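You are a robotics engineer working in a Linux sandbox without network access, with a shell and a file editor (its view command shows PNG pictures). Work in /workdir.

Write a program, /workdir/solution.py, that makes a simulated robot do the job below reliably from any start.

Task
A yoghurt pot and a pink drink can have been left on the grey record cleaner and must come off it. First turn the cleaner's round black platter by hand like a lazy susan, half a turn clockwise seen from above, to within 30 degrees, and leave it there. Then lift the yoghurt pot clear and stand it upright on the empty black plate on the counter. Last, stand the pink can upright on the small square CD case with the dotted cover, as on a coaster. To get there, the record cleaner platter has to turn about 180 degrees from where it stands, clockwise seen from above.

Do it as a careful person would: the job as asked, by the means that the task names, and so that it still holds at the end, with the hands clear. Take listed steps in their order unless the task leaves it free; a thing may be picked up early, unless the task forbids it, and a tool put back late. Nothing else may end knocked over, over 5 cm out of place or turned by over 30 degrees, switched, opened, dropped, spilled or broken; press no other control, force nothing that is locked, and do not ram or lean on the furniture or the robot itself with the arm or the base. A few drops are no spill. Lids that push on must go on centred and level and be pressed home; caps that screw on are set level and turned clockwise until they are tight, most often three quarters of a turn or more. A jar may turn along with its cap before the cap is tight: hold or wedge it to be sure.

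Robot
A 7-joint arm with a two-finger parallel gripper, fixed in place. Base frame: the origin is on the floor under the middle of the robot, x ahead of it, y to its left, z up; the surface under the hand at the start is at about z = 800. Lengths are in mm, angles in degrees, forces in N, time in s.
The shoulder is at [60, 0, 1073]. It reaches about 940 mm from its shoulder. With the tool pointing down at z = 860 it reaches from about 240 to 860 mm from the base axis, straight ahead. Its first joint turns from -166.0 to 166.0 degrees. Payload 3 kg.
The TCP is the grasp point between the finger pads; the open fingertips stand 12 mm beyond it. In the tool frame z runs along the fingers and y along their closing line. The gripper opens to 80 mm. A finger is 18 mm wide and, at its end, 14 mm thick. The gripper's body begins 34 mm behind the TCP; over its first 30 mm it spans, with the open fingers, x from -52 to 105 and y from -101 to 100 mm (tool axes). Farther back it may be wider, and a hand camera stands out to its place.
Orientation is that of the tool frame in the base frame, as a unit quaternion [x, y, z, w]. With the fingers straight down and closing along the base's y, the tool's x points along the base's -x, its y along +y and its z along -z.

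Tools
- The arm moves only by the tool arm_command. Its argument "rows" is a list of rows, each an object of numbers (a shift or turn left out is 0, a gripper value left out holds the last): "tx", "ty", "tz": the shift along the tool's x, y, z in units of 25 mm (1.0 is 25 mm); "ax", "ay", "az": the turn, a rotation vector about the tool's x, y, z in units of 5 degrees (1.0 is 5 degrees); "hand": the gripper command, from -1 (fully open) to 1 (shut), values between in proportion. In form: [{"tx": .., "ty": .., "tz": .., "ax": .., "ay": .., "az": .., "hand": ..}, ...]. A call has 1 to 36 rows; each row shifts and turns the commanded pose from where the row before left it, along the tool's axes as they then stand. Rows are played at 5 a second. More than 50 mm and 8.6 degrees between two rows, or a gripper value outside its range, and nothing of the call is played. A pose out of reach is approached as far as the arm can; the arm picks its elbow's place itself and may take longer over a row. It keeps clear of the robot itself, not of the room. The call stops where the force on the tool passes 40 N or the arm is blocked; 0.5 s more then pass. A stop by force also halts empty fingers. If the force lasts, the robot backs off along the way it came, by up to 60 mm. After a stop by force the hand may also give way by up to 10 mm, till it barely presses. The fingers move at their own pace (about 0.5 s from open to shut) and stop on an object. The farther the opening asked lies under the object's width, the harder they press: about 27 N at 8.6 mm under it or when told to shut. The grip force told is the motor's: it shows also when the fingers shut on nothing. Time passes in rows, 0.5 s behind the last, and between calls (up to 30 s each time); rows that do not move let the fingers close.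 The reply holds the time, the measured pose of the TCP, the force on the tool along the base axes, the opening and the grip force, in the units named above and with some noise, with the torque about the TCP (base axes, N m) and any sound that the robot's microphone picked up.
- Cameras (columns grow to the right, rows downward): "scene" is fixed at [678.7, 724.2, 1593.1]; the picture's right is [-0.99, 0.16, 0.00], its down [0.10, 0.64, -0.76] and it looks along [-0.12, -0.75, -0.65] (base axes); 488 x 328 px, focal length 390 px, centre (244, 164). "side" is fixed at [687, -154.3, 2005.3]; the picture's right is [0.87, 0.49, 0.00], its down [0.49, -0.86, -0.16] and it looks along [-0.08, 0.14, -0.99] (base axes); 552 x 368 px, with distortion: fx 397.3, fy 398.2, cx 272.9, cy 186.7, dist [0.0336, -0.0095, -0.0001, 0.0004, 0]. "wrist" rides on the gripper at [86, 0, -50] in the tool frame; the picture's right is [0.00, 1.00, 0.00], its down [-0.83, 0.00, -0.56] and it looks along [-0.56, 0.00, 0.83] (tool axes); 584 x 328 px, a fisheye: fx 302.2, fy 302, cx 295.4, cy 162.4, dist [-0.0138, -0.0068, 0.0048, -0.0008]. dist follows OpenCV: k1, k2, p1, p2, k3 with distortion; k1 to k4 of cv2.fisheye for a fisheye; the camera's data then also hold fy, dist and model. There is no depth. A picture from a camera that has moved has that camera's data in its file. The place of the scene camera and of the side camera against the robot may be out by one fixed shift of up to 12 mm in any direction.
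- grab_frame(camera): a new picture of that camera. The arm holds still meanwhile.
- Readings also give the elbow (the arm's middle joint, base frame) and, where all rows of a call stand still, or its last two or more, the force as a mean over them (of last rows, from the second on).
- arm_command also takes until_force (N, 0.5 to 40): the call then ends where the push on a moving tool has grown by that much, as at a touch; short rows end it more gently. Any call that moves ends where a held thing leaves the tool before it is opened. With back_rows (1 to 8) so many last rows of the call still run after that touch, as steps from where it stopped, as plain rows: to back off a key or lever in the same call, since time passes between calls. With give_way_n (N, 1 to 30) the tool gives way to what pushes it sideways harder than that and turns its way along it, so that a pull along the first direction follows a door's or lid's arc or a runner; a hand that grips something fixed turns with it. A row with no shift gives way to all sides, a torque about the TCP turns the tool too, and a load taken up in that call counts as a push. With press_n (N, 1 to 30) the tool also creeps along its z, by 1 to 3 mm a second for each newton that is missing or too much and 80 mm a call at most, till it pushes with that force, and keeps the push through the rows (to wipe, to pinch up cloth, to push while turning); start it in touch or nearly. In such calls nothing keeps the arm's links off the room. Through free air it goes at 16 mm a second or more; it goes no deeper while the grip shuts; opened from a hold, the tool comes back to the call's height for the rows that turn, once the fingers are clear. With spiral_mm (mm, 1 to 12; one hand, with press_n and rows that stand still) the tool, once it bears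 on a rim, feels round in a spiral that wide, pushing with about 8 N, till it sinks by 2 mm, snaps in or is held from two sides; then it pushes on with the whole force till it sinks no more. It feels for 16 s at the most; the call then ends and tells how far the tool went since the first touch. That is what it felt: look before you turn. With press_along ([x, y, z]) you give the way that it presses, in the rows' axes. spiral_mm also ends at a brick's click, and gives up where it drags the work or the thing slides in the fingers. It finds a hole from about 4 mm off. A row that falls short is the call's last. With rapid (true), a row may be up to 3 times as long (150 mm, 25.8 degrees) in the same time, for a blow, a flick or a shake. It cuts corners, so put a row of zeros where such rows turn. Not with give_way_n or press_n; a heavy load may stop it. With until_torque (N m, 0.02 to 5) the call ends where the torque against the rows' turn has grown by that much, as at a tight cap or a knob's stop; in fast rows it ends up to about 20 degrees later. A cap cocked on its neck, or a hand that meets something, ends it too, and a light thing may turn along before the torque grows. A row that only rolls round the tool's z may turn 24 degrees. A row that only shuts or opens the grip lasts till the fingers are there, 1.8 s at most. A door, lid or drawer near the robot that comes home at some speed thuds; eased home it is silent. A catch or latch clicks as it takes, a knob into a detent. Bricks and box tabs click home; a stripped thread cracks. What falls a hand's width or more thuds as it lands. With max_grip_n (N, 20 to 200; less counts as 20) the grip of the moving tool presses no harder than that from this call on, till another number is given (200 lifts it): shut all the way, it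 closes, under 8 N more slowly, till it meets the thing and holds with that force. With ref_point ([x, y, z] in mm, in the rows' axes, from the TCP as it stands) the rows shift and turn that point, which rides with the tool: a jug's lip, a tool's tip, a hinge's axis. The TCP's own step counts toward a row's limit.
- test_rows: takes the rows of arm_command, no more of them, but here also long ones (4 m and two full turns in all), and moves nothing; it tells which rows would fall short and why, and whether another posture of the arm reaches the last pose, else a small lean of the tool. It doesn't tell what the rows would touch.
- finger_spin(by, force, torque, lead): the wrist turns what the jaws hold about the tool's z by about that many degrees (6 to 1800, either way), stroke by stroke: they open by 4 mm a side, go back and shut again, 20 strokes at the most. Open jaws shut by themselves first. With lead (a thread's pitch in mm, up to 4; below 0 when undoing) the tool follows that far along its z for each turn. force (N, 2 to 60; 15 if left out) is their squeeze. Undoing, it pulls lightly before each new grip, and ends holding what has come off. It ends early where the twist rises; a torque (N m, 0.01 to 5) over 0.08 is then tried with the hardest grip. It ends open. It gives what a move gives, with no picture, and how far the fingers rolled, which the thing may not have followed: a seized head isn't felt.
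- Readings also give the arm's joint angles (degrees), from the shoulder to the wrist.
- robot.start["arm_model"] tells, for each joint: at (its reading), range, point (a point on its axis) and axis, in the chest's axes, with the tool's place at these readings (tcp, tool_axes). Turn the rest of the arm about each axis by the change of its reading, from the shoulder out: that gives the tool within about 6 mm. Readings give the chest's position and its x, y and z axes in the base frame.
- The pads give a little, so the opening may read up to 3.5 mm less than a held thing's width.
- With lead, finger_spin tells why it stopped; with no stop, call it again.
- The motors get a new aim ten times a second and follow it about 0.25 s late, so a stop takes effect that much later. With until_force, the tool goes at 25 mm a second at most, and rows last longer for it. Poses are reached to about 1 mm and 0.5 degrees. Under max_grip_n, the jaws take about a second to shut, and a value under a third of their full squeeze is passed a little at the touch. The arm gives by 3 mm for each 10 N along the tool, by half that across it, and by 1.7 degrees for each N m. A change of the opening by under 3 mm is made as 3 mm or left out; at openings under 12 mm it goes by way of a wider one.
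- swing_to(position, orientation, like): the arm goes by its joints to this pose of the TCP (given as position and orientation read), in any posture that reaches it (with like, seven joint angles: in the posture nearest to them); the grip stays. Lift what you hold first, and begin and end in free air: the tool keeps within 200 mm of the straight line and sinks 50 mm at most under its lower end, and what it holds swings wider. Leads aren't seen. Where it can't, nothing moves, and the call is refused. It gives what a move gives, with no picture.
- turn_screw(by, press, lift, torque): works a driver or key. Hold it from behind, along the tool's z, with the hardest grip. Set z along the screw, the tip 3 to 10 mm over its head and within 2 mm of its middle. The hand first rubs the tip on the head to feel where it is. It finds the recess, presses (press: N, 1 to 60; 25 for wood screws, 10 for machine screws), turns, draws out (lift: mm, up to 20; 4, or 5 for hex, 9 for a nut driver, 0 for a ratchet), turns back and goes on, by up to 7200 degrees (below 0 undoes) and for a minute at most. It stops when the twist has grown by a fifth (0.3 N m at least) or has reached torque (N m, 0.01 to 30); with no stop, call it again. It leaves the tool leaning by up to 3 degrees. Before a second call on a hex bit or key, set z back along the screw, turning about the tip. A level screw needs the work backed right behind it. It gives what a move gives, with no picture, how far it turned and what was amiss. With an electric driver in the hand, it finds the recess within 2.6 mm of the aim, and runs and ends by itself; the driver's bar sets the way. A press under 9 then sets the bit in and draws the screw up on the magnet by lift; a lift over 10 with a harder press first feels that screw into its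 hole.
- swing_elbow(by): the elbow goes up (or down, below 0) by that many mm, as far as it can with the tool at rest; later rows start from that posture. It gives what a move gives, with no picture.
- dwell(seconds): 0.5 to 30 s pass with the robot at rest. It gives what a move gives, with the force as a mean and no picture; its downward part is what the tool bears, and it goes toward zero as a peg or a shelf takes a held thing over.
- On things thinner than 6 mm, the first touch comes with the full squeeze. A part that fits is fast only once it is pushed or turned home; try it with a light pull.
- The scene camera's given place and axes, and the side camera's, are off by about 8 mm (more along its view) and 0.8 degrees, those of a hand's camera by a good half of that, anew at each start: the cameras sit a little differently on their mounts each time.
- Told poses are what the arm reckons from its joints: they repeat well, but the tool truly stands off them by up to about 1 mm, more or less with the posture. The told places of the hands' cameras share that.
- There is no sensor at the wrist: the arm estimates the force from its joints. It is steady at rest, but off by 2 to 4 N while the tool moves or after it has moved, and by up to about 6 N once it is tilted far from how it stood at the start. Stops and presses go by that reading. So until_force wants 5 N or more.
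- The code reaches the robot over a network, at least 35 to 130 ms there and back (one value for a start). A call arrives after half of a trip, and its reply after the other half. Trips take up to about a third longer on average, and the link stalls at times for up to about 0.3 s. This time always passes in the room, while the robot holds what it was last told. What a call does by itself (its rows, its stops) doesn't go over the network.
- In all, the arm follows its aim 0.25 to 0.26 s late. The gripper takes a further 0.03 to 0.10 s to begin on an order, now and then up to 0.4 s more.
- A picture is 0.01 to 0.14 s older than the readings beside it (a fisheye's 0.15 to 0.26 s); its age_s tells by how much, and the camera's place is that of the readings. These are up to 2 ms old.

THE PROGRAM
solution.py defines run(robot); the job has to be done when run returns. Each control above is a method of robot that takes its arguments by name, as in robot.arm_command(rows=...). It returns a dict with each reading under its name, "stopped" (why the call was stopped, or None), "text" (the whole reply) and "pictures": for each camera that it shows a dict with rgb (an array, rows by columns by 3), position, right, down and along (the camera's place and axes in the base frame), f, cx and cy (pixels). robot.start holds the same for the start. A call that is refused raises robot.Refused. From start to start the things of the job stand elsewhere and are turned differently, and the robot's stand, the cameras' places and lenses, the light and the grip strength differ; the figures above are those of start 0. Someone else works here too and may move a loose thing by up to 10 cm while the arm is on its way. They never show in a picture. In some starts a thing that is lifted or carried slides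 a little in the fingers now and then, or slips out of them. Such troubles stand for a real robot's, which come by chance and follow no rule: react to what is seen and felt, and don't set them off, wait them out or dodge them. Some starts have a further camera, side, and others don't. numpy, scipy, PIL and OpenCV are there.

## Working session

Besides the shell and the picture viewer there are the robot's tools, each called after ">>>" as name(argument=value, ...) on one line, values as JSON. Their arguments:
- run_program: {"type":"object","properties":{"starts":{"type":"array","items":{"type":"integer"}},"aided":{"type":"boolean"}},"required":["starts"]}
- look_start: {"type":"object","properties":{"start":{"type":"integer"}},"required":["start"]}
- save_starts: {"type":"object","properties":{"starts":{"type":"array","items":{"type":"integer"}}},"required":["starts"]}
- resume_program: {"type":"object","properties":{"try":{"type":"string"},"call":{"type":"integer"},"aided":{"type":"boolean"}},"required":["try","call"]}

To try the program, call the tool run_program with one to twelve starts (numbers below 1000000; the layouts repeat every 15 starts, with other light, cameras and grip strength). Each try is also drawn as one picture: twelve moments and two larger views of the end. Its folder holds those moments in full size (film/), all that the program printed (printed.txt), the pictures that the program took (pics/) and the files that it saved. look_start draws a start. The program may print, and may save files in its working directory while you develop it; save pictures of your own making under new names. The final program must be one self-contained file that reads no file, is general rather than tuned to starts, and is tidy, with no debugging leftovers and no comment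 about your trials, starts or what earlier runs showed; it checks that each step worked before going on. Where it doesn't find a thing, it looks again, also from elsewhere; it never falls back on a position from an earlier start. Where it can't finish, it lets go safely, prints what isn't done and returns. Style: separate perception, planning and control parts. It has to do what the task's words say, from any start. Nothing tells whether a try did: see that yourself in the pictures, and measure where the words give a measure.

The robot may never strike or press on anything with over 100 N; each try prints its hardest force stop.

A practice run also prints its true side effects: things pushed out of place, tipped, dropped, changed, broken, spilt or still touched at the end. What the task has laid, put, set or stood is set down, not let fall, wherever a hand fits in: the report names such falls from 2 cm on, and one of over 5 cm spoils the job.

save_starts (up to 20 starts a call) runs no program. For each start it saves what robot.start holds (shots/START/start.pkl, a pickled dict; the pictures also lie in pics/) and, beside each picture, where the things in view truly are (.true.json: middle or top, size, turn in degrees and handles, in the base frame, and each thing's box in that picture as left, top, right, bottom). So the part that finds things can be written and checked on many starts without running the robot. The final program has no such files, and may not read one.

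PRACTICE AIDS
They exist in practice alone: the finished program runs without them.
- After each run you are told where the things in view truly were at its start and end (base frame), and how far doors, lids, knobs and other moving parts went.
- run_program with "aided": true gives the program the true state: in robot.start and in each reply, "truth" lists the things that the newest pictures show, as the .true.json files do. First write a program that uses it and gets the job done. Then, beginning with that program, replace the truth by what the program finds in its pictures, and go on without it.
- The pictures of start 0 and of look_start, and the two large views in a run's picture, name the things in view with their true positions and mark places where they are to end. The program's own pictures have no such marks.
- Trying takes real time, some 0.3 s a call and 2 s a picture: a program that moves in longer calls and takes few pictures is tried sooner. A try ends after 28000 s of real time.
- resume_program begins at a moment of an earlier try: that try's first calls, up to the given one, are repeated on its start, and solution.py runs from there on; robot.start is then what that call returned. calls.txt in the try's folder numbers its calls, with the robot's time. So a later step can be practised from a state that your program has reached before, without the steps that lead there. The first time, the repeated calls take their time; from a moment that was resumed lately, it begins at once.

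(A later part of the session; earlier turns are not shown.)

```bash
cd /workdir && cat build.sh && wc -l dev/p*.py && cat dev/p0_head.py dev/p1_geom.py
```

```text
cd /workdir; cat dev/p0_head.py dev/p1_geom.py dev/p2_perc.py dev/p3_plan.py dev/p4_ctrl.py dev/p5_job.py > solution.py
[ "$1" = dev ] && cat dev/harness.py >> solution.py
[ -n "$2" ] && cat dev/$2.py >> solution.py
python3 -c "import runpy; runpy.run_path('solution.py')"
   15 dev/p0_head.py
  303 dev/p1_geom.py
  618 dev/p2_perc.py
  274 dev/p3_plan.py
  191 dev/p4_ctrl.py
  418 dev/p5_job.py
   21 dev/perturb.py
   11 dev/probe.py
 1851 total
"""Turn the record cleaner's platter half a turn, then clear the pot and the can off it.

Parts: what is known of the things, geometry, perception, planning, control, the job.
Lengths are in mm, angles in degrees, forces in N; places are in the robot's base frame.
"""
import itertools
from contextlib import contextmanager, suppress
from dataclasses import dataclass, replace

import cv2
import numpy as np
from scipy.ndimage import maximum_filter1d, uniform_filter1d
from scipy.optimize import least_squares
from scipy.spatial.transform import Rotation

# ----------------------------------------------------------------------------------------------
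# What is known of the things
# ----------------------------------------------------------------------------------------------

COUNTER_Z = 800.0
DECK_Z = COUNTER_Z + 110.0              # top of the cleaner's housing
PLATTER_Z = COUNTER_Z + 132.0
POLISHER_Z = COUNTER_Z + 45.0
PLATTER_RADIUS = 140.0
# The housing, from the platter's middle: x toward the wall, y to the left as seen from the front.
DECK_MIDDLE, DECK_HALF = (-18.0, -50.0), (185.0, 220.0)
PLATE_RADIUS, PLATE_RIM_Z, PLATE_WELL_Z = 99.0, COUNTER_Z + 20.0, COUNTER_Z + 6.0
CASE_HALF, CASE_Z = (71.0, 62.5), COUNTER_Z + 10.0


@dataclass(frozen=True)
class Item:
    """An upright round thing that is to be moved."""
    name: str
    radius: float
    height: float
    hold_depth: float       # how far under its top the pads take it
    hold_widths: tuple      # the least and the most that the opening reads there
    openings: tuple         # what the fingers are asked for, one after the other
    squeeze: tuple          # the force at which that stops, and the most that it may be given
    tips: tuple             # leans of the hand that it can be held with, the best first
    goal: str
    play: float             # how far off its goal's middle it still stands wholly on it


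POT = Item("yoghurt pot", radius=34.5, height=67.0, hold_depth=17.0, hold_widths=(57.5, 66.5),
           openings=(58.5, 55.5, 52.5), squeeze=(10.0, 20.0), tips=(0, -8, -15, -22, 15, 30),
           goal="black plate", play=35.0)
CAN = Item("pink can", radius=33.0, height=115.0, hold_depth=21.0, hold_widths=(63.9, 71.0),
           openings=(0.0,), squeeze=(18.0, 45.0), tips=(45, 50, 38, 30, 15, 0, -15),
           goal="CD case", play=30.0)


# ----------------------------------------------------------------------------------------------
# Geometry
# ----------------------------------------------------------------------------------------------

UP = np.array([0.0, 0.0, 1.0])


def toward(angle):
    """Level unit vector(s) at a compass angle."""
    angle = np.radians(angle)
    return np.stack([np.cos(angle), np.sin(angle), np.zeros_like(angle)], axis=-1)


def bearing(vector):
    return float(np.degrees(np.arctan2(vector[1], vector[0])))


def span(vector):
    """Length of a vector as seen from above."""
    return float(np.hypot(vector[0], vector[1]))


def wrap(angle, middle=0.0):
    """The same angle, within half a turn of middle."""
    return (angle - middle + 180.0) % 360.0 - 180.0 + middle


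def at_height(point, z):
    return np.array([point[0], point[1], z], float)


def yaw_matrix(angle):
    return np.column_stack([toward(angle), toward(angle + 90.0), UP])


def laid(yaw, swing=0.0):
    """The turn that lays a thing down, its top toward yaw and its x up but for a swing."""
    rolled = Rotation.from_euler("x", swing, degrees=True).as_matrix()
    return yaw_matrix(yaw) @ rolled @ np.column_stack([UP, [0, -1, 0], [1, 0, 0]])


@dataclass(frozen=True)
class Pose:
    """A pose of the TCP: the hand hangs with its camera toward heading and is then leant."""
    position: np.ndarray
    heading: float
    lean: np.ndarray        # level vector along which the fingers swing out; its length in degrees

    @classmethod
    def from_reading(cls, position, orientation):
        return cls.from_axes(position, Rotation.from_quat(orientation).as_matrix())

    @classmethod
    def from_axes(cls, position, axes):
        fingers = axes[:, 2]
        lean = toward(bearing(fingers)) * np.degrees(np.arctan2(span(fingers), -fingers[2]))
        return cls(np.array(position, float), bearing(cls.leaning(lean).T @ axes[:, 0]), lean)

    @staticmethod
    def leaning(lean):
        return Rotation.from_rotvec([lean[1], -lean[0], 0.0], degrees=True).as_matrix()

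    @property
    def axes(self):
        hanging = np.column_stack([toward(self.heading), toward(self.heading - 90.0), -UP])
        return self.leaning(self.lean) @ hanging

    def shifted(self, by):
        return replace(self, position=self.position + by)

    def with_height(self, z):
        return replace(self, position=at_height(self.position, z))

    def to_base(self, points):
        return self.position + np.asarray(points) @ self.axes.T


@dataclass(frozen=True)
class Prism:
    """An obstacle that stands up to its top's height: a rectangle grown by a radius."""
    top: np.ndarray
    radius: float = 0.0
    half: tuple = (0.0, 0.0)
    yaw: float = 0.0

    def aside(self, points):
        """How far points are from it as seen from above."""
        over = np.abs(((points - self.top) @ yaw_matrix(self.yaw))[..., :2]) - self.half
        outside = np.hypot(*np.moveaxis(np.maximum(over, 0), -1, 0))
        return outside + np.minimum(over.max(axis=-1), 0) - self.radius

    def distance(self, points):
        aside, above = self.aside(points), points[..., 2] - self.top[2]
        outside = np.hypot(np.maximum(aside, 0), np.maximum(above, 0))
        return outside + np.minimum(np.maximum(aside, above), 0)

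    def covers(self, point):
        return self.aside(point) < 0


def box_points(x, y, z, spacing=15.0):
    """Points all over the faces of a box, given its ranges."""
    ticks = [np.linspace(a, b, int(np.ceil(abs(b - a) / spacing)) + 1) for a, b in (x, y, z)]
    grid = np.stack(np.meshgrid(*ticks), axis=-1).reshape(-1, 3)
    return grid[((grid == grid.min(axis=0)) | (grid == grid.max(axis=0))).any(axis=1)]


FINGERTIP = 12.0            # how far the fingertips stand beyond the TCP
PAD = 3.0                   # and the middle of the pads
OPEN_WIDTH = 80.0
CAMERA_AT, CAMERA_ALONG = np.array([86.0, 0.0, -50.0]), np.array([-0.56, 0.0, 0.83])
HAND_BODY = np.vstack([
    box_points((-23, 23), (-103, 103), (-70, -34)),
    box_points((-32, 32), (-103, 103), (-105, -70), spacing=22),
    box_points((-52, -24), (-22, 22), (-100, -42)),                 # box on the back of the hand
    box_points((70, 112), (-16, 16), (-85, -40)),                   # camera
    box_points((30, 75), (-8, 8), (-105, -70), spacing=22),         # its bracket
    box_points((-46, 46), (-46, 46), (-175, -105), spacing=24),     # wrist
])


def finger_points(width):
    """Points on the two fingers at this opening, in the tool frame: one array for each."""
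    finger = np.vstack([box_points((-9, 9), (0, 14), (-8, FINGERTIP)),
                        box_points((-11, 11), (3, 27), (-34, -20))]) + [0, width / 2, 0]
    return finger, finger * [1, -1, 1]


OPEN_HAND = np.vstack([HAND_BODY, *finger_points(OPEN_WIDTH)])
# The forearm's end, with room to spare: a drum along the axis (z) about which the wrist bends.
WRIST_DRUM = np.vstack([toward(np.arange(0.0, 360.0, 20.0)) * radius + UP * along
                        for along, radius in ((-60, 45), (-30, 65), (10, 65), (50, 65), (90, 65),
                                              (120, 60), (140, 40))])


@dataclass(frozen=True)
class Cleaner:
    """Where the record cleaner stands."""
    pivot: np.ndarray       # middle of the platter's top
    yaw: float              # from its front toward the wall

    def point(self, x, y, z):
        return at_height(self.pivot + yaw_matrix(self.yaw) @ [x, y, 0.0], z)

    def housing(self):
        return Prism(self.point(*DECK_MIDDLE, DECK_Z), half=DECK_HALF, yaw=self.yaw)

    def platter(self):
        return Prism(self.pivot, PLATTER_RADIUS)

    def polisher(self):
        """The disc polisher that stands beside the cleaner."""
        return Prism(self.point(-148, -450, POLISHER_Z), half=(130, 85), yaw=self.yaw)

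    def counter_beside(self):
        """Places on the counter round the polisher, well away from the counter's edges."""
        return [self.point(x, y, COUNTER_Z)
                for x in range(-170, 131, 50) for y in range(-680, -359, 40)]

    def obstacles(self):
        """The cleaner, what stands beside it and the wall behind it."""
        return [
            self.housing(), self.platter(), self.polisher(),
            Prism(self.point(-226, -450, COUNTER_Z + 90), 38),                      # its crank
            Prism(self.point(-168, -180, DECK_Z + 7), 10, (0, 60), self.yaw),       # buttons
            Prism(self.point(12, -225, DECK_Z + 52), 14, (102, 0), self.yaw),       # suction arm
            Prism(self.point(-38, -225, DECK_Z + 78), 9),                           # its handle
            Prism(self.point(140, 380, COUNTER_Z + 500), 95),                       # plant
            Prism(self.point(725, 0, 3000), half=(500, 2000), yaw=self.yaw),        # wall
        ]


def item_points(item, foot):
    """Points round the foot, the middle and the top of an upright item."""
    ring = foot + toward(np.arange(0.0, 360.0, 15.0)) * item.radius
    return np.vstack([ring + UP * item.height * share for share in (0.0, 0.5, 1.0)])


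def standing(item, foot):
    """An item that stands at foot, as an obstacle."""
    return Prism(foot + UP * item.height, item.radius)


def lying(item, under, yaw):
    """An item that lies with its middle over this point, as an obstacle."""
    return Prism(under + UP * 2 * item.radius, half=(item.height / 2, item.radius), yaw=yaw)


def clearance(points, obstacles):
    """Least distance from the points (last but one axis) to any of the obstacles."""
    return np.min([obstacle.distance(points).min(axis=-1) for obstacle in obstacles], axis=0)


class Reach:
    """The arm as seen from its shoulder: what it reaches, and natural paths between poses."""
    STRETCH, FOLD = 719.0, 213.0        # shoulder to wrist, with the elbow straight and fully bent
    WRIST_BACK, WRIST_ASIDE = 207.0, 88.0
    ROLL_MIDDLE, ROLL_PLAY = -45.0, 150.0

    def __init__(self, shoulder):
        self.shoulder = np.array(shoulder, float)

    def bearing(self, point):
        return bearing(point - self.shoulder)

    def distance(self, point):
        return span(point - self.shoulder)

    def pose(self, direction, distance, z, roll=0.0, lean_out=0.0, lean_left=0.0):
        """A pose by polar coordinates; at roll 0 the camera is on the robot's side of the hand."""
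        position = at_height(self.shoulder + toward(direction) * distance, z)
        lean = toward(direction) * lean_out + toward(direction + 90.0) * lean_left
        return Pose(position, direction + 180.0 - roll, lean)

    def polar(self, pose):
        direction = self.bearing(pose.position)
        roll = wrap(direction + 180.0 - pose.heading, self.ROLL_MIDDLE)
        return np.array([direction, self.distance(pose.position), pose.position[2], roll,
                         pose.lean @ toward(direction), pose.lean @ toward(direction + 90.0)])

    def between(self, start, end, shares):
        """Poses at these shares of the way from start to end, all kept within reach."""
        first, last = self.polar(start), self.polar(end)
        return [self.drawn_in(self.pose(*(first + (last - first) * share))) for share in shares]

    def stretch(self, pose):
        """The distance from the shoulder to the wrist at this pose."""
        fingers = pose.axes[:, 2]
        out = pose.position - self.WRIST_BACK * fingers - self.shoulder
        along = out @ fingers
        return np.hypot(along, np.linalg.norm(out - along * fingers) - self.WRIST_ASIDE)

    def outline(self, pose):
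        """Points on the open hand and on the forearm's end at this pose."""
        fingers = pose.axes[:, 2]
        bend = np.cross(pose.position - self.shoulder, fingers)
        bend /= np.linalg.norm(bend)
        inward = np.cross(bend, fingers)
        wrist = pose.position - self.WRIST_BACK * fingers + self.WRIST_ASIDE * inward
        return np.vstack([pose.to_base(OPEN_HAND), wrist + WRIST_DRUM @ [fingers, inward, bend]])

    def spare(self, pose):
        """How far the arm is from its limits at this pose; below 0 where it can't get there."""
        if abs(self.polar(pose)[3] - self.ROLL_MIDDLE) > self.ROLL_PLAY:
            return -np.inf
        stretch = self.stretch(pose)
        return min(self.STRETCH - stretch, stretch - self.FOLD)

    def drawn_in(self, pose, spare=5.0):
        """The pose, moved toward the shoulder or away from it as far as the arm needs."""
        outward = toward(self.bearing(pose.position))
        for _ in range(6):
            here = self.stretch(pose)
            wanted = np.clip(here, self.FOLD + spare, self.STRETCH - spare)
            if abs(wanted - here) < 0.2:
                break
            pose = pose.shifted(outward * (wanted - here))
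        return pose

    def tipped(self, point, roll, tip):
        """A hand at point with a level closing line; a tip above 0 lifts its camera's side."""
        heading = self.bearing(point) + 180.0 - roll
        return Pose(np.array(point, float), heading, toward(heading) * tip)
```

```bash
cd /workdir && cat dev/p4_ctrl.py
```

```text
# ----------------------------------------------------------------------------------------------
# Control
# ----------------------------------------------------------------------------------------------

class Setback(Exception):
    """A step did not go as planned."""


class Arm:
    """Moves the hand along poses and keeps the newest readings."""
    ROWS_PER_CALL = 36

    def __init__(self, robot):
        self.robot = robot
        self.reading = robot.start
        shoulder = np.add(robot.start["chest position"], robot.start["arm_model"]["point"][1])
        self.reach = Reach(shoulder)
        self.opening = OPEN_WIDTH       # what the fingers were last asked for

    @property
    def pose(self):
        return Pose.from_reading(self.reading["position"], self.reading["orientation"])

    @property
    def roll(self):
        return self.reach.polar(self.pose)[3]

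    @property
    def width(self):
        return self.reading["grip_width"]

    @property
    def holding(self):
        """Whether something keeps the fingers apart."""
        return self.width > max(self.opening + 0.8, 40.0) and self.reading["grip_force"] > 3

    def call(self, control, **arguments):
        try:
            self.reading = control(**arguments)
        except self.robot.Refused as refusal:
            raise Setback(f"the robot refused ({refusal})") from refusal
        return self.reading["stopped"]

    def rows(self, poses):
        rows, last = [], self.pose
        for pose in poses:
            shift = (pose.position - last.position) @ last.axes / 25.0
            turn = Rotation.from_matrix(last.axes.T @ pose.axes).as_rotvec(degrees=True) / 5.0
            values = [*shift.tolist(), *turn.tolist(), 1.0 - 2.0 * self.opening / OPEN_WIDTH]
            rows.append(dict(zip(("tx", "ty", "tz", "ax", "ay", "az", "hand"), values)))
            last = pose
        return rows

    def play(self, poses, **options):
        """Run through the poses, one a row; returns why the arm stopped early, or None."""
        rows = self.rows(poses)
        for first in range(0, len(rows), self.ROWS_PER_CALL):
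            last = min(first + self.ROWS_PER_CALL, len(rows))
            stopped = self.call(self.robot.arm_command, rows=rows[first:last], **options)
            if stopped:
                return stopped
            if np.linalg.norm(self.pose.position - poses[last - 1].position) > 15:
                return "it fell short"
        return None

    def paced(self, way, step, turn):
        """Poses along a way, at most step and turn apart, that begin and end slowly."""
        rows = np.cumsum([0.0] + [
            max(np.linalg.norm(b.position - a.position) / step,
                np.degrees(Rotation.from_matrix(a.axes.T @ b.axes).magnitude()) / turn, 1e-6)
            for a, b in zip(way, way[1:])])
        if rows[-1] < 0.04:
            return way[-1:]
        marks = np.interp(rows[-1] * eased(int(np.ceil(rows[-1])) + 3), rows, range(len(way)))
        legs = np.minimum(marks.astype(int), len(way) - 2)
        return [self.reach.between(way[leg], way[leg + 1], [mark - leg])[0]
                for leg, mark in zip(legs, marks)]

    def run_through(self, poses):
        stopped = self.play(poses + poses[-1:])
        if stopped:
            raise Setback(f"the arm was stopped ({stopped})")

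    def glide(self, way):
        """Go through free air along closely spaced poses, and come to rest."""
        self.run_through(self.paced([self.pose] + way, step=36.0, turn=7.5))

    def move(self, *waypoints, step=42.0, turn=7.5, precision=3.0):
        """Go through free air by way of these poses, halting at each."""
        for _ in range(2):
            poses = []
            for first, last in zip((self.pose,) + waypoints, waypoints):
                leg = self.reach.between(first, last, np.linspace(0, 1, 9))
                poses += self.paced(leg, step, turn)
            self.run_through(poses)
            if np.linalg.norm(self.pose.position - poses[-1].position) < precision:
                return
            waypoints = (poses[-1],)

    def feel(self, end, step=2.0, force=6.0):
        """Creep straight toward a pose; tells whether the hand touched something on the way."""
        start = self.pose.position
        count = max(1, int(np.ceil(np.linalg.norm(end.position - start) / step)))
        way = [replace(end, position=start + (end.position - start) * share)
               for share in np.arange(1, count + 1) / count]
        stopped = self.play(way, until_force=force)
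        if stopped and "as much as was asked" not in stopped:
            raise Setback(f"the arm was stopped ({stopped})")
        return bool(stopped)

    def touch_down(self, end, expected_z):
        """Sink toward a pose till something bears; a touch well above expected_z is tried twice."""
        touched_at = np.inf
        while self.feel(end):
            z = self.pose.position[2]
            if z < expected_z + 2.0 or z > touched_at - 1.0:
                return True
            touched_at = z
        return False

    def set_fingers(self, opening, most=20.0):
        self.opening = opening
        self.call(self.robot.arm_command, rows=self.rows([self.pose] * 4), max_grip_n=most)

    def open(self):
        if self.opening < OPEN_WIDTH:
            self.set_fingers(OPEN_WIDTH)

    def shut(self):
        if self.opening > 0:
            self.set_fingers(0.0)

    def grasp(self, item):
        """Close on an item no harder than needed; tells whether the fingers have it."""
        enough, most = item.squeeze
        for opening in item.openings:
            self.set_fingers(opening, most)
            if self.reading["grip_force"] >= enough:
                break
        return self.holding and item.hold_widths[0] < self.width < item.hold_widths[1]

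    def untwist(self):
        """Bring the arm back into its upright plane where it has wandered far out of it."""
        _, _, twist, elbow, _, wrist, roll = self.reading["joint angles"]
        if abs(twist) > 50:
            like = [self.reach.bearing(self.pose.position), 0.0, 0.0, elbow, 0.0, wrist, roll]
            with suppress(Setback):
                self.call(self.robot.swing_to, position=self.reading["position"],
                          orientation=self.reading["orientation"], like=like)


class Eyes:
    """Takes pictures, and allows for the hand camera's error on its mount."""

    def __init__(self, robot, arm):
        self.robot, self.arm = robot, arm
        self.mount_error = np.zeros(6)
        self.fixed_cameras = [name for name in robot.start["pictures"] if name != "wrist"]

    def hand_view(self, picture, hold=None):
        pose = self.arm.pose
        hidden = [pose.to_base(finger) for finger in finger_points(self.arm.width)]
        if hold:
            hidden.append(pose.to_base(hold.points))
        return View(picture, hidden).remount(self.mount_error)

    def at_start(self):
        pictures = self.robot.start["pictures"]
        return [self.hand_view(pictures["wrist"])] + [View(pictures[c]) for c in self.fixed_cameras]

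    def picture(self, camera):
        return self.robot.grab_frame(camera=camera)["pictures"][camera]

    def look(self, hold=None):
        return self.hand_view(self.picture("wrist"), hold)

    def from_afar(self):
        """New views of the fixed cameras, one by one; they place things only roughly."""
        return (View(self.picture(camera)) for camera in self.fixed_cameras)

    def calibrate(self, views):
        """Find the mount's error from these views and correct them; tells whether that worked."""
        error, agreeing = mount_error(views)
        if agreeing < 60:
            return False
        self.mount_error = error
        for view in views:
            view.remount(error)
        return True
```

```bash
cd /workdir && cat dev/p5_job.py
```

```text
# ----------------------------------------------------------------------------------------------
# The job
# ----------------------------------------------------------------------------------------------

HALF_TURN, TURN_AIM, TURN_PLAY = 180.0, 10.0, 22.0
NEARBY = 140.0              # how far from its last place a thing is looked for first
UNMOVED = 8.0               # a thing that is seen within this of its last place hasn't been moved
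HOVER = 25.0                # a held item is lifted and lowered slowly over this height
SIDES = ((-90, 14), (-180, 34), (60, 14), (0, 0))       # roll and tip of the hand for a look
RIM_SIDES = (100, 120, 150, 180, 210, 240, 270)         # whence the platter's side is looked at


class Job:
    """The steps of the job; each raises Setback where it doesn't work out."""

    def __init__(self, robot):
        self.arm = Arm(robot)
        self.reach = self.arm.reach
        self.eyes = Eyes(robot, self.arm)
        self.scene = Scene()
        self.hold = None
        self.taken_from = None
        self.failed_grasps = []
        self.followed_up = []
        self.platter = Platter(None, {})
        self.placed = {POT: False, CAN: False}

    @property
    def turn_left(self):
        return HALF_TURN - self.platter.turned

    @property
    def items_left(self):
        return [item for item, placed in self.placed.items() if not placed]

    def left_to_do(self):
        steps = [f"stand the {item.name} on the {item.goal}" for item in self.items_left]
        if abs(self.turn_left) > TURN_PLAY:
            steps.insert(0, "turn the platter half a turn clockwise")
        return steps

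    # Getting about

    def go(self, end):
        """Bring the hand to a pose, or as near over it as is clear."""
        self.note_grip()
        if self.hold:
            self.carry(end)
            return
        obstacles = self.scene.obstacles()
        way = plan_travel(self.reach, self.arm.pose, end, obstacles)
        if way is None:
            raise Setback("there is no clear way for the hand")
        self.arm.move(*way)
        if clearance(self.arm.pose.to_base(OPEN_HAND), obstacles) > 60:
            self.arm.untwist()

    def carry(self, end):
        """The same with an item in the hand, which is kept low and has to arrive."""
        item = self.hold.item
        way = plan_carry(self.reach, self.arm.pose, end, self.scene.obstacles(), self.hold)
        if way is None:
            raise Setback(f"there is no clear way for the {item.name}")
        self.arm.glide(way)
        self.note_grip()
        if not self.hold:
            raise Setback(f"the {item.name} has slipped out")

    def views_from(self, poses):
        """Views from these poses, one by one; those that the hand can't get to are left out."""
        for pose in poses:
            with reported():
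                self.go(pose)
                yield self.eyes.look(self.hold)

    def views_of(self, target):
        """Views of a place from several sides, the handiest first."""
        sides = sorted(SIDES, key=lambda side: abs(side[0] - self.arm.roll))
        return self.views_from(viewpoint(self.reach, target, *side, 360.0) for side in sides)

    def sweep(self, near):
        """Views of the whole counter from high up."""
        ahead = self.reach.bearing(near)
        return self.views_from(self.reach.pose(ahead + offset, 480.0, 1240.0, lean_out=-10)
                               for offset in (0, 40, -40, -75))

    def views_all_over(self, near):
        return itertools.chain(self.eyes.from_afar(), self.sweep(near))

    # Finding things

    def survey(self):
        """Calibrate the hand's camera, and find all the things and how the platter stands."""
        scene, views, here = self.scene, self.eyes.at_start(), self.arm.pose.position
        if not (scene.note_cleaner(views, self.reach.shoulder, 1000.0)
                or any(scene.note_cleaner([v], here, 700.0) for v in self.views_all_over(here))):
            raise Setback("the record cleaner was not found")
        views = self.calibrate(views[:1])
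        pivot = scene.cleaner.pivot
        if not (scene.note_cleaner(views[1:], pivot, NEARBY)
                or any(scene.note_cleaner([v], pivot, NEARBY) for v in self.views_of(pivot))):
            raise Setback("the record cleaner was not found from close by")
        for item, offset in ((POT, (-300, -100)), (CAN, (0, -500))):
            near = scene.cleaner.point(*offset, COUNTER_Z)
            if not scene.note_goal(item, views[1:], near, 330.0):
                self.find_goal(item, near)
        glimpses = [sight_mark(view, scene.cleaner.pivot) for view in views[1:]]
        mark = self.find_mark([max(glimpses, key=lambda glimpse: glimpse.belief).yaw])
        self.platter = Platter(mark, self.find_riders())

    def calibrate(self, views):
        """Look over the cleaner and the counter till the views tell the camera's mount."""
        point = self.scene.cleaner.point
        rounds = [[(point(-280, -80, COUNTER_Z), 0, 12, 520),
                   (point(-60, 0, DECK_Z), -60, 8, 400),
                   (point(-120, 60, DECK_Z), -120, 18, 400),
                   (point(-100, -430, COUNTER_Z), -180, 34, 470),
                   (point(0, 0, PLATTER_Z), -180, 34, 360)],
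                  [(point(-120, -160, DECK_Z), -180, 40, 330),
                   (point(-120, -160, DECK_Z), -90, 10, 330),
                   (point(-120, 0, DECK_Z), 0, 0, 380),
                   (point(0, 0, PLATTER_Z), -170, 30, 340)]]
        for stations in rounds:
            views = views + list(self.views_from(viewpoint(self.reach, *s) for s in stations))
            if self.eyes.calibrate(views):
                return views
        raise Setback("the hand's camera could not be calibrated")

    def find_goal(self, item, near):
        """Look for an item's goal all over the counter."""
        if not any(self.scene.note_goal(item, [v], near, 600.0) for v in self.views_all_over(near)):
            raise Setback(f"the {item.goal} was not found")

    def find_item(self, item, near):
        """Look for an item about a place, then farther afield; returns the view that shows it.

        Other things can look like it, so it has to be at that place or be seen twice.
        """
        likely = [near]
        for views, within in ((self.views_of(near), 1.5 * NEARBY), (self.sweep(near), 450.0)):
            for view in views:
                earlier = list(likely)
                for sight in SIGHT_ITEM[item]:
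                    for found in self.scene.sightings(item, sight, view, near, within):
                        if any(np.linalg.norm(found.position - place) < 15 for place in earlier):
                            self.scene.note_sighting(item, found)
                            return view
                        likely.append(found.position)
        raise Setback(f"the {item.name} was not found")

    def find_riders(self):
        """Look at the cleaner till the items yet to be moved are seen; returns those that ride."""
        scene, missing = self.scene, self.items_left
        for view in self.views_of(scene.cleaner.pivot) if missing else ():
            scene.note_cleaner([view], scene.cleaner.pivot, NEARBY, unless_within=15.0)
            missing = [item for item in missing
                       if not scene.note_item(item, view, scene.cleaner.pivot, NEARBY)]
            if not missing:
                break
        for item in missing:
            self.find_item(item, scene.feet.get(item, scene.cleaner.pivot))
        return scene.riders()

    def find_mark(self, likely):
        """Look round the platter for its mark; returns that one's bearing, or None.

        A glint can look like the mark, so it has to be at a likely bearing or be seen twice.
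        """
        cleaner = self.scene.cleaner
        sides = sorted(RIM_SIDES, key=lambda side: abs(wrap(cleaner.yaw + side - likely[0])))
        for view in self.views_from(rim_viewpoint(self.reach, cleaner, side) for side in sides):
            found = best_sighting(sight_mark, [view], cleaner.pivot)
            if found and any(abs(wrap(found.yaw - angle)) < 6 for angle in likely):
                return found.yaw
            if found:
                likely = likely + [found.yaw]
        return None

    # Turning the platter

    def turn_platter(self):
        """Stroke the platter round till it is seen half a turn from how it stood."""
        for _ in range(12):
            riders = self.find_riders()
            if abs(self.turn_left) <= TURN_AIM or self.platter.is_upset(riders):
                self.measure_turn(riders)
                if abs(self.turn_left) <= TURN_AIM:
                    break
            stroke = (plan_stroke(self.reach, self.scene, self.turn_left, margin=14.0)
                      or plan_stroke(self.reach, self.scene, self.turn_left, margin=6.0))
            if stroke is None:
                break
            with reported():
                self.platter.turned += self.drag(stroke)
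        self.arm.open()
        if abs(self.turn_left) > TURN_PLAY:
            raise Setback(f"the platter has turned by {self.platter.turned:.0f} degrees")

    def measure_turn(self, riders):
        """Look how far the platter has turned."""
        platter, mark = self.platter, None
        if platter.first_mark is not None:
            turns = platter.turn_by_riders(riders), platter.turned
            mark = self.find_mark([platter.first_mark - turn for turn in turns])
        platter.correct(mark, riders)

    def check_unmoved(self):
        """See that no item shows at a new place; each such sighting is followed up only once."""
        view = self.eyes.look()
        for item in self.items_left:
            foot = self.scene.feet[item]
            seen = next(self.scene.sightings(item, SIGHT_ITEM[item][0], view, foot, NEARBY), None)
            known = [foot] + self.followed_up
            if seen and all(span(seen.position - place) > 1.5 * UNMOVED for place in known):
                self.followed_up.append(seen.position)
                raise Setback(f"the {item.name} seems to have been moved")

    def drag(self, stroke):
        """Press the fingertips on the platter and draw it along; returns the hand's turn."""
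        first, pivot = stroke.poses[0], self.scene.cleaner.pivot
        self.arm.shut()
        self.go(first.shifted(UP * 200))
        self.check_unmoved()
        self.arm.move(first.shifted(UP * HEADROOM), first.shifted(UP * 12))
        touched = self.arm.touch_down(first.shifted(-UP * 8), first.position[2])
        level = UP * (self.arm.pose.position[2] - first.position[2])
        if not touched or level[2] > 7:
            raise Setback("the fingers did not meet the platter")
        self.arm.play([pose.shifted(level) for pose in [first] + stroke.poses], press_n=8.0)
        driven = bearing(first.position - pivot) - bearing(self.arm.pose.position - pivot)
        with reported():
            self.arm.move(self.arm.pose.shifted(UP * 25), step=10.0, precision=12.0)
        return wrap(driven, stroke.turn / 2)

    # Moving an item

    def transfer(self, item):
        """Stand an item on its goal, and take it up again till it is seen well on it."""
        for _ in range(10):
            with reported():
                if not self.hold:
                    if self.platter.is_upset({item: self.scene.offset(item)}):
                        self.turn_platter()
                    self.pick(item)
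                self.put()
            self.note_grip()
            if not self.hold and self.is_placed(item):
                return
        raise Setback(f"the {item.name} could not be stood on the {item.goal}")

    def note_grip(self):
        """Feel for the held item: it may have slid down to its neck, or out of the fingers."""
        if self.hold and not self.arm.holding:
            foot = self.hold.foot(self.arm.pose)
            self.scene.feet[self.hold.item] = at_height(foot, self.scene.level_at(foot))
            self.hold = None
            self.arm.open()
        elif self.hold and self.arm.width < self.hold.item.hold_widths[0]:
            self.hold = replace(self.hold, sag=28.0)

    def is_placed(self, item):
        """Look whether an item stands well on its goal."""
        scene, self.placed[item] = self.scene, False
        view = self.find_item(item, scene.feet[item])
        self.platter.seat(scene.riders())
        view.blank_out(item_points(item, scene.feet[item]))
        scene.note_goal(item, [view], scene.goals[item], NEARBY)
        self.placed[item] = item not in scene.fallen and scene.miss(item) <= item.play
        return self.placed[item]

    def pick(self, item):
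        """Take an item up in a way that lets the hand stand it on its goal."""
        grasp = plan_grasp(self.reach, self.scene, item, self.failed_grasps)
        if grasp is None and item in self.scene.fallen:
            self.shift(item)
            grasp = plan_grasp(self.reach, self.scene, item, self.failed_grasps)
        if grasp is None:
            raise Setback(f"the {item.name} can't be reached")
        self.lift(item, grasp)

    def shift(self, item):
        """Lay a fallen item nearer, or the other way round, so that it can be stood up."""
        plan = plan_shift(self.reach, self.scene, item, self.failed_grasps)
        if plan is None:
            raise Setback(f"the {item.name} can't be reached")
        grasp, place, pose = plan
        try:
            self.lift(item, grasp)
            self.carry(pose.shifted(UP * HOVER))
            self.set_down(pose)
        finally:
            self.let_down()
        self.find_item(item, place)

    def close_in(self, item, grasp):
        """Bring the open hand before an item; returns the pose that takes it."""
        scene = self.scene
        planned = pose = grasp_pose(self.reach, scene, *grasp)
        back = -pose.axes[:, 2] * APPROACH
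        self.go(pose.shifted(back + UP * 70))
        for _ in range(2):
            if item not in scene.fallen:    # a lying item doesn't show whole from so near
                seen = scene.note_item(item, self.eyes.look(), scene.feet[item], NEARBY)
                pose = grasp_pose(self.reach, scene, *grasp)
                if not seen or np.linalg.norm(pose.position - planned.position) > UNMOVED:
                    raise Setback(f"the {item.name} is not where it was")
            self.arm.move(pose.shifted(back))
        return pose

    def lift(self, item, grasp):
        """Grip an item and lift it off what it rests on."""
        self.failed_grasps.append(grasp)
        pose = self.close_in(item, grasp)
        if self.arm.feel(pose, step=5.0, force=8.0):
            raise Setback(f"the fingers met something on the way to the {item.name}")
        if not self.arm.grasp(item):
            self.arm.open()
            raise Setback(f"the fingers did not get the {item.name}")
        self.hold, self.taken_from, self.failed_grasps = grasp[0], self.scene.take(item), []
        self.platter.seats.pop(item, None)
        self.arm.move(self.arm.pose.shifted(UP * HOVER), step=10.0, precision=8.0)
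        self.note_grip()
        if self.hold and self.hold.sag:
            self.set_down(pose)
        if not self.hold:
            raise Setback(f"the {item.name} has slid in the fingers")

    def station(self, foot):
        """The hand's pose for standing the held item at foot."""
        _, pose = plan_set_down(self.reach, self.hold, foot, self.scene.obstacles(), self.arm.roll)
        if pose is None:
            raise Setback(f"there is no room for the hand to set the {self.hold.item.name} down")
        return pose

    def put(self):
        """Carry the held item to its goal and leave it on it."""
        item = self.hold.item
        if self.hold.tip not in RIGHTING_TIPS:      # there the item hides its goal altogether
            self.check_goal(item)
        self.stand_at(self.scene.goals[item])

    def check_goal(self, item):
        """Carry the held item toward its goal, and see that this is still in its place."""
        goal = self.scene.goals[item]
        pose = self.station(goal)
        # A hand that leans camera up sees past the item from some way back, others from above.
        vantage = UP * HOVER - toward(pose.heading) * 100 if self.hold.tip > 20 else UP * 130
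        self.carry(pose.shifted(vantage))
        if not self.scene.note_goal(item, [self.eyes.look(self.hold)], goal, NEARBY):
            self.find_goal(item, goal)
            raise Setback(f"the {item.goal} was not in sight")
        if span(self.scene.goals[item] - goal) > 3 * UNMOVED:
            raise Setback(f"the {item.goal} has been moved")

    def stand_at(self, foot):
        self.carry(self.station(foot).shifted(UP * HOVER))
        self.set_down(self.station(foot))

    def set_down(self, pose):
        """Lower the held item from above a pose till it bears, and leave it there."""
        self.arm.move(pose.shifted(UP * HOVER), step=20.0)
        if not self.arm.holding:
            raise Setback(f"the {self.hold.item.name} has slipped out")
        if not self.arm.touch_down(pose.shifted(-UP * (6 + self.hold.sag)), pose.position[2]):
            raise Setback(f"the {self.hold.item.name} met nothing to stand on")
        self.release()

    def let_down(self):
        """Lower an item that is still held onto whatever is beneath it, and let go."""
        self.note_grip()
        if self.hold:
            lowest = self.arm.pose.to_base(self.hold.points)[:, 2].min()
            with reported():
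                self.arm.feel(self.arm.pose.shifted(UP * (COUNTER_Z - 5.0 - lowest)))
            self.release()

    def release(self):
        self.arm.open()
        self.note_grip()
        pose = self.arm.pose
        self.arm.move(pose.shifted(-pose.axes[:, 2] * APPROACH), step=15.0)

    def withdraw(self):
        """End with empty hands, clear of everything; a held item goes back to where it was."""
        self.note_grip()
        if self.hold:
            with reported():
                self.stand_at(self.taken_from)
        with reported():
            self.let_down()
            self.arm.open()
            self.go(self.arm.pose.with_height(max(self.arm.pose.position[2], 1150.0)))


@contextmanager
def reported():
    """Tell of a setback and carry on."""
    try:
        yield
    except Setback as setback:
        print(f"Setback: {setback}.")


def run(robot):
    job = Job(robot)
    with reported():
        job.survey()
        job.turn_platter()
        job.transfer(POT)
        job.transfer(CAN)
        job.turn_platter()
        if not job.is_placed(POT):
            job.transfer(POT)
    job.withdraw()
    if job.left_to_do():
        print(f"Not done: {'; '.join(job.left_to_do())}.")
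    else:
        print(f"Done; the platter has turned by {job.platter.turned:.0f} degrees.")
```

```bash
cd /workdir && cat dev/p3_plan.py
```

```text
# ----------------------------------------------------------------------------------------------
# Planning
# ----------------------------------------------------------------------------------------------

CONTACT_RADIUS = 124.0      # where the shut fingertips bear on the platter
STROKE_STEP = 5.0
HEADROOM = CAN.height + 20.0    # the hand goes straight down this far to the platter, and up again
CEILING = 1320.0            # the TCP's greatest height on its ways
MARGIN = 25.0               # what the hand and its load keep from all else on their ways
SAG_ROOM = 18.0             # and what a load keeps under it besides


@dataclass(frozen=True)
class Stroke:
    """The poses of one drag of the platter, with the fingertips just on it."""
    poses: list
    turn: float             # clockwise


def contact_pose(reach, cleaner, angle, style):
    """The fingertips on the platter, angle clockwise from the point nearest to the robot."""
    follow, twist, lean_out, lean_back = style
    ahead = reach.bearing(cleaner.pivot)
    outward = ahead + 180.0 - angle
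    heading = ahead + 180.0 - follow * angle + twist
    pose = Pose(np.zeros(3), heading, toward(ahead) * lean_out + toward(heading) * lean_back)
    tips = pose.to_base([[x, y, FINGERTIP] for x in (-9, 9) for y in (-12, 12)])
    touching = at_height(tips.mean(axis=0), tips[:, 2].min())
    return pose.shifted(cleaner.pivot + toward(outward) * CONTACT_RADIUS - touching)


def plan_stroke(reach, scene, turn, margin):
    """The best stroke toward a clockwise turn that clears all by margin, or None."""
    cleaner, riding = scene.cleaner, scene.riders()
    riders = [scene.body(item) for item in riding]
    sense = 1.0 if turn > 0 else -1.0
    angles = sense * np.arange(-100.0, 101.0, 10.0)
    steps_wanted = int(np.ceil(abs(turn) / 10.0))
    fingers = np.vstack(finger_points(0.0))
    hand = np.vstack([HAND_BODY[HAND_BODY[:, 2] > -130], fingers])
    found = []
    for style in itertools.product((1.0, 0.7), (-20, 0, 20), (0, 10, 18), (0, 12)):
        poses = [contact_pose(reach, cleaner, angle, style) for angle in angles]
        points = np.array([pose.to_base(hand) for pose in poses])
        body = points[:, :-len(fingers)]
        fixed = clearance(body, scene.obstacles(but=riding))
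        fixed[[reach.spare(pose) < 15 for pose in poses]] = -np.inf
        ends = [reach.spare(pose.shifted(UP * HEADROOM)) > 3 for pose in poses]
        for first in np.flatnonzero(ends):
            gap, last, gap_so_far = 0.0, first, np.inf
            for index in range(first, min(len(angles), first + steps_wanted + 1)):
                undo = yaw_matrix(angles[index] - angles[first])
                among_riders = (points[index] - cleaner.pivot) @ undo.T + cleaner.pivot
                here = min(fixed[index], clearance(among_riders, riders) if riders else np.inf)
                if here < margin:
                    break
                gap_so_far = min(gap_so_far, here)
                if ends[index]:
                    gap, last = gap_so_far, index
            if last > first:
                extent = min(10.0 * (last - first), abs(turn))
                merit = extent + 2 * min(gap, 30.0) - 0.1 * np.abs(style[1:]).sum()
                found.append((merit, style, angles[first], extent))
    if not found:
        return None
    _, style, begin, extent = max(found)
    path = begin + sense * extent * np.r_[0.0, eased(int(extent / STROKE_STEP) + 5)]
    return Stroke([contact_pose(reach, cleaner, angle, style) for angle in path], sense * extent)


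def eased(count):
    """Shares of a way for count steps that begin and end slowly."""
    ramp = np.arange(count) + 0.5
    pace = np.minimum(np.minimum(ramp, ramp[::-1]), 3.0)
    return np.cumsum(pace) / pace.sum()


def viewpoint(reach, target, roll, tip, distance):
    """A pose whose camera looks at target from that distance, drawn in as far as reach demands."""
    pose = reach.tipped(target, roll, tip)
    return reach.drawn_in(pose.shifted(-pose.axes @ (CAMERA_AT + CAMERA_ALONG * distance)), 25.0)


def rim_viewpoint(reach, cleaner, angle):
    """A pose whose camera sees the platter's side from an angle to the cleaner's x."""
    outward = toward(cleaner.yaw + angle)
    camera = cleaner.pivot + outward * 300.0 + UP * 220.0
    if angle < 125:     # far out to the left, where only a hand that leans outward gets
        pose = reach.tipped(camera, -158.0, 32.0)
    else:
        pose = Pose(camera, bearing(outward), outward * -4.0)
    return reach.drawn_in(pose.shifted(-pose.axes @ CAMERA_AT), 15.0)


@dataclass(frozen=True)
class Hold:
    """How an item sits in the hand."""
    item: Item
    tip: float
    sag: float = 0.0        # how far it may have slid down
    by_foot: bool = False   # whether a lying item is taken as if its foot were its top

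    @property
    def hang(self):
        return self.item.height - self.item.hold_depth + self.sag

    @property
    def axes(self):
        """The tool's axes in the item's own."""
        return Pose(np.zeros(3), 0.0, toward(0.0) * self.tip).axes

    @property
    def points(self):
        """Points on the item, in the tool frame."""
        return item_points(self.item, -UP * self.hang) @ self.axes + [0, 0, PAD]

    def pose(self, reach, foot, roll):
        """The hand's pose with the item's foot at foot."""
        pose = reach.tipped(foot + UP * self.hang, roll, self.tip)
        return pose.shifted(-pose.axes[:, 2] * PAD)

    def lying_pose(self, under, yaw, swing):
        """The hand's pose on the item as it lies, swung about the item's axis from straight up."""
        item, turn = self.item, laid(yaw + 180.0 * self.by_foot, swing + 180.0 * (self.tip > 0))
        axes = turn @ self.axes
        pads = under + UP * item.radius + turn[:, 2] * (item.height / 2 - item.hold_depth)
        return Pose.from_axes(pads - axes[:, 2] * 2 * PAD, axes)

    def foot(self, pose):
        return pose.to_base([0, 0, PAD]) - UP * self.hang


ROLLS = np.arange(-195.0, 106.0, 15.0)
SWINGS = (0.0, -10.0, 10.0, -18.0, 18.0, -25.0, 25.0)
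RIGHTING_TIPS = (-60, -52, -45, -38)                # these stand a fallen item up
SHIFTING_TIPS = (-90, 90, -75, 75, -60, 60, -45)    # these serve to lay it elsewhere
APPROACH = 55.0             # the last part of the way to an item, along the fingers


def rate_station(reach, pose, obstacles):
    """How good a pose is for taking or leaving an item; -inf where it is unsafe or too far."""
    spare = reach.spare(pose)
    if spare < 8:
        return -np.inf
    hand = reach.outline(pose)
    way = np.vstack([hand - pose.axes[:, 2] * back for back in (0, APPROACH / 2, APPROACH)])
    gap = clearance(way, obstacles)
    return 2 * min(gap, 22.0) + 0.5 * min(spare, 40.0) if gap > 3 else -np.inf


def plan_set_down(reach, hold, goal, obstacles, roll_now):
    """The best (merit, pose) for standing the held item on goal, or as near as reach allows."""
    inward = -toward(reach.bearing(goal))
    for short in (0.0, 5.0, 10.0, 16.0, 22.0, 28.0):
        poses = [hold.pose(reach, goal + inward * short, roll) for roll in ROLLS]
        merits = [rate_station(reach, pose, obstacles) - 0.05 * abs(roll - roll_now) - 2 * short
                  for pose, roll in zip(poses, ROLLS)]
        if np.isfinite(max(merits)):
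            return max(merits), poses[int(np.argmax(merits))]
    return -np.inf, None


def grasp_pose(reach, scene, hold, angle):
    """The hand's pose on an item; the angle is its roll or, on a fallen item, its swing."""
    item = hold.item
    if item in scene.fallen:
        return hold.lying_pose(scene.feet[item], scene.fallen[item], angle)
    return hold.pose(reach, scene.feet[item], angle)


def safe_grasps(reach, scene, hold, failed):
    """The safe (merit, angle) for a hold; grasps like those that have failed count for less."""
    obstacles = scene.obstacles(but=[hold.item])
    for angle in SWINGS if hold.item in scene.fallen else ROLLS:
        merit = rate_station(reach, grasp_pose(reach, scene, hold, angle), obstacles)
        alike = sum(abs(h.tip - hold.tip) < 10 and abs(a - angle) < 35 for h, a in failed)
        if np.isfinite(merit) and failed.count((hold, angle)) < 2:
            yield merit - 4 * alike, angle


def plan_grasp(reach, scene, item, failed):
    """The best (Hold, angle) that takes an item and can stand it on its goal, or None."""
    obstacles, found = scene.obstacles(but=[item]), []
    for rank, tip in enumerate(RIGHTING_TIPS if item in scene.fallen else item.tips):
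        hold, natural = Hold(item, tip), -180.0 if tip > 0 else 0.0
        onward, _ = plan_set_down(reach, hold, scene.goals[item], obstacles, natural)
        if np.isfinite(onward):
            found += [(merit + onward - 3 * rank - 0.1 * abs(angle - natural), hold, angle)
                      for merit, angle in safe_grasps(reach, scene, hold, failed)]
    return max(found, key=lambda entry: entry[0])[1:] if found else None


def plan_travel(reach, start, end, obstacles):
    """Waypoints for the empty hand up, across and down to end or to a clear pose over it; or None.

    Things on the counter that aren't known are taken to be as tall as the cleaner's housing.
    """
    obstacles = obstacles + [Prism(UP * DECK_Z, 2000.0)]

    def clear(poses):
        return clearance(np.vstack([reach.outline(pose) for pose in poses]), obstacles) >= MARGIN

    def raised(pose, z):
        return pose.with_height(max(z, pose.position[2]))

    heights = np.arange(min(start.position[2], end.position[2]), CEILING, 12.0)
    end = next((raised(end, z) for z in heights if clear([reach.drawn_in(raised(end, z))])), None)
    for z in heights if end else ():
        first, last = raised(start, z), raised(end, z)
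        if clear(reach.between(first, last, np.linspace(0, 1, 25))):
            return first, last, end
    return None


def plan_carry(reach, start, end, obstacles, hold):
    """Close poses that take a held item to end or over it, no higher than it has to go; or None."""
    level = reach.between(start, end, np.linspace(0, 1, 33))
    sunk = UP * max(SAG_ROOM - hold.sag, 0.0)
    points = np.array([np.vstack([reach.outline(pose), pose.to_base(hold.points) - sunk])
                       for pose in level])

    def rise(obstacle):
        """What each pose has to rise by; of a wall it is enough not to come nearer."""
        aside, top = obstacle.aside(points), obstacle.top[2]
        margin = MARGIN if top < CEILING else min(MARGIN, aside[0].min() - 1.0)
        return np.where(aside < margin, top + MARGIN - points[..., 2], -np.inf).max(axis=1)

    least = np.max([rise(o) for o in obstacles], axis=0) + [pose.position[2] for pose in level]
    least[[0, -1]] = np.maximum(least[[0, -1]], [start.position[2], end.position[2]])
    # One hill over all that is in the way, with its corners rounded off outward.
    hill = np.minimum(np.maximum.accumulate(least), np.maximum.accumulate(least[::-1])[::-1])
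    heights = uniform_filter1d(maximum_filter1d(hill, 3, mode="nearest"), 3, mode="nearest")
    if heights.max() > CEILING:
        return None
    way = [pose.with_height(z) for pose, z in zip(level, heights)] + [end.with_height(least[-1])]
    return [reach.drawn_in(pose) for pose in way]


def pose_at_bed(reach, hold, bed, obstacles, least):
    """A pose of at least that merit on an item that lies at bed (a place and a yaw), or None."""
    poses = (hold.lying_pose(*bed, swing) for swing in SWINGS)
    return next((pose for pose in poses if rate_station(reach, pose, obstacles) > least), None)


def good_beds(reach, scene, item):
    """Other places, with yaws, from which a lying item is easily stood up; the nearest first."""
    obstacles, beds = scene.obstacles(but=[item]), []
    taken = scene.cleaner.obstacles() + [Prism(goal, PLATE_RADIUS) for goal in scene.goals.values()]
    places = sorted(scene.cleaner.counter_beside(), key=lambda at: span(at - scene.feet[item]))
    for place, turn in itertools.product(places[2:], sorted(range(-180, 180, 20), key=abs)):
        yaw = reach.bearing(place) + 180.0 + turn
        ends = place + toward([yaw, yaw + 180.0]) * item.height / 2
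        if clearance(ends, taken) > item.radius + 10 and any(
                pose_at_bed(reach, Hold(item, tip), (place, yaw), obstacles, least=32)
                for tip in RIGHTING_TIPS[:2]):
            beds.append((place, yaw))
    return beds


def plan_shift(reach, scene, item, failed):
    """How to lay a fallen item so that it can be stood up: (grasp, place, hand's pose) or None."""
    holds = [Hold(item, tip, by_foot=end) for tip in SHIFTING_TIPS for end in (False, True)]
    grasps = [(merit, hold, swing) for hold in holds
              for merit, swing in safe_grasps(reach, scene, hold, failed)]
    obstacles, beds = scene.obstacles(but=[item]), good_beds(reach, scene, item) if grasps else []
    for _, hold, swing in sorted(grasps, key=lambda entry: -entry[0]):
        start = grasp_pose(reach, scene, hold, swing)
        for bed in beds:
            end = pose_at_bed(reach, hold, bed, obstacles, least=20)
            if end and plan_carry(reach, start, end, obstacles, hold):
                return (hold, swing), bed[0], end
    return None
```

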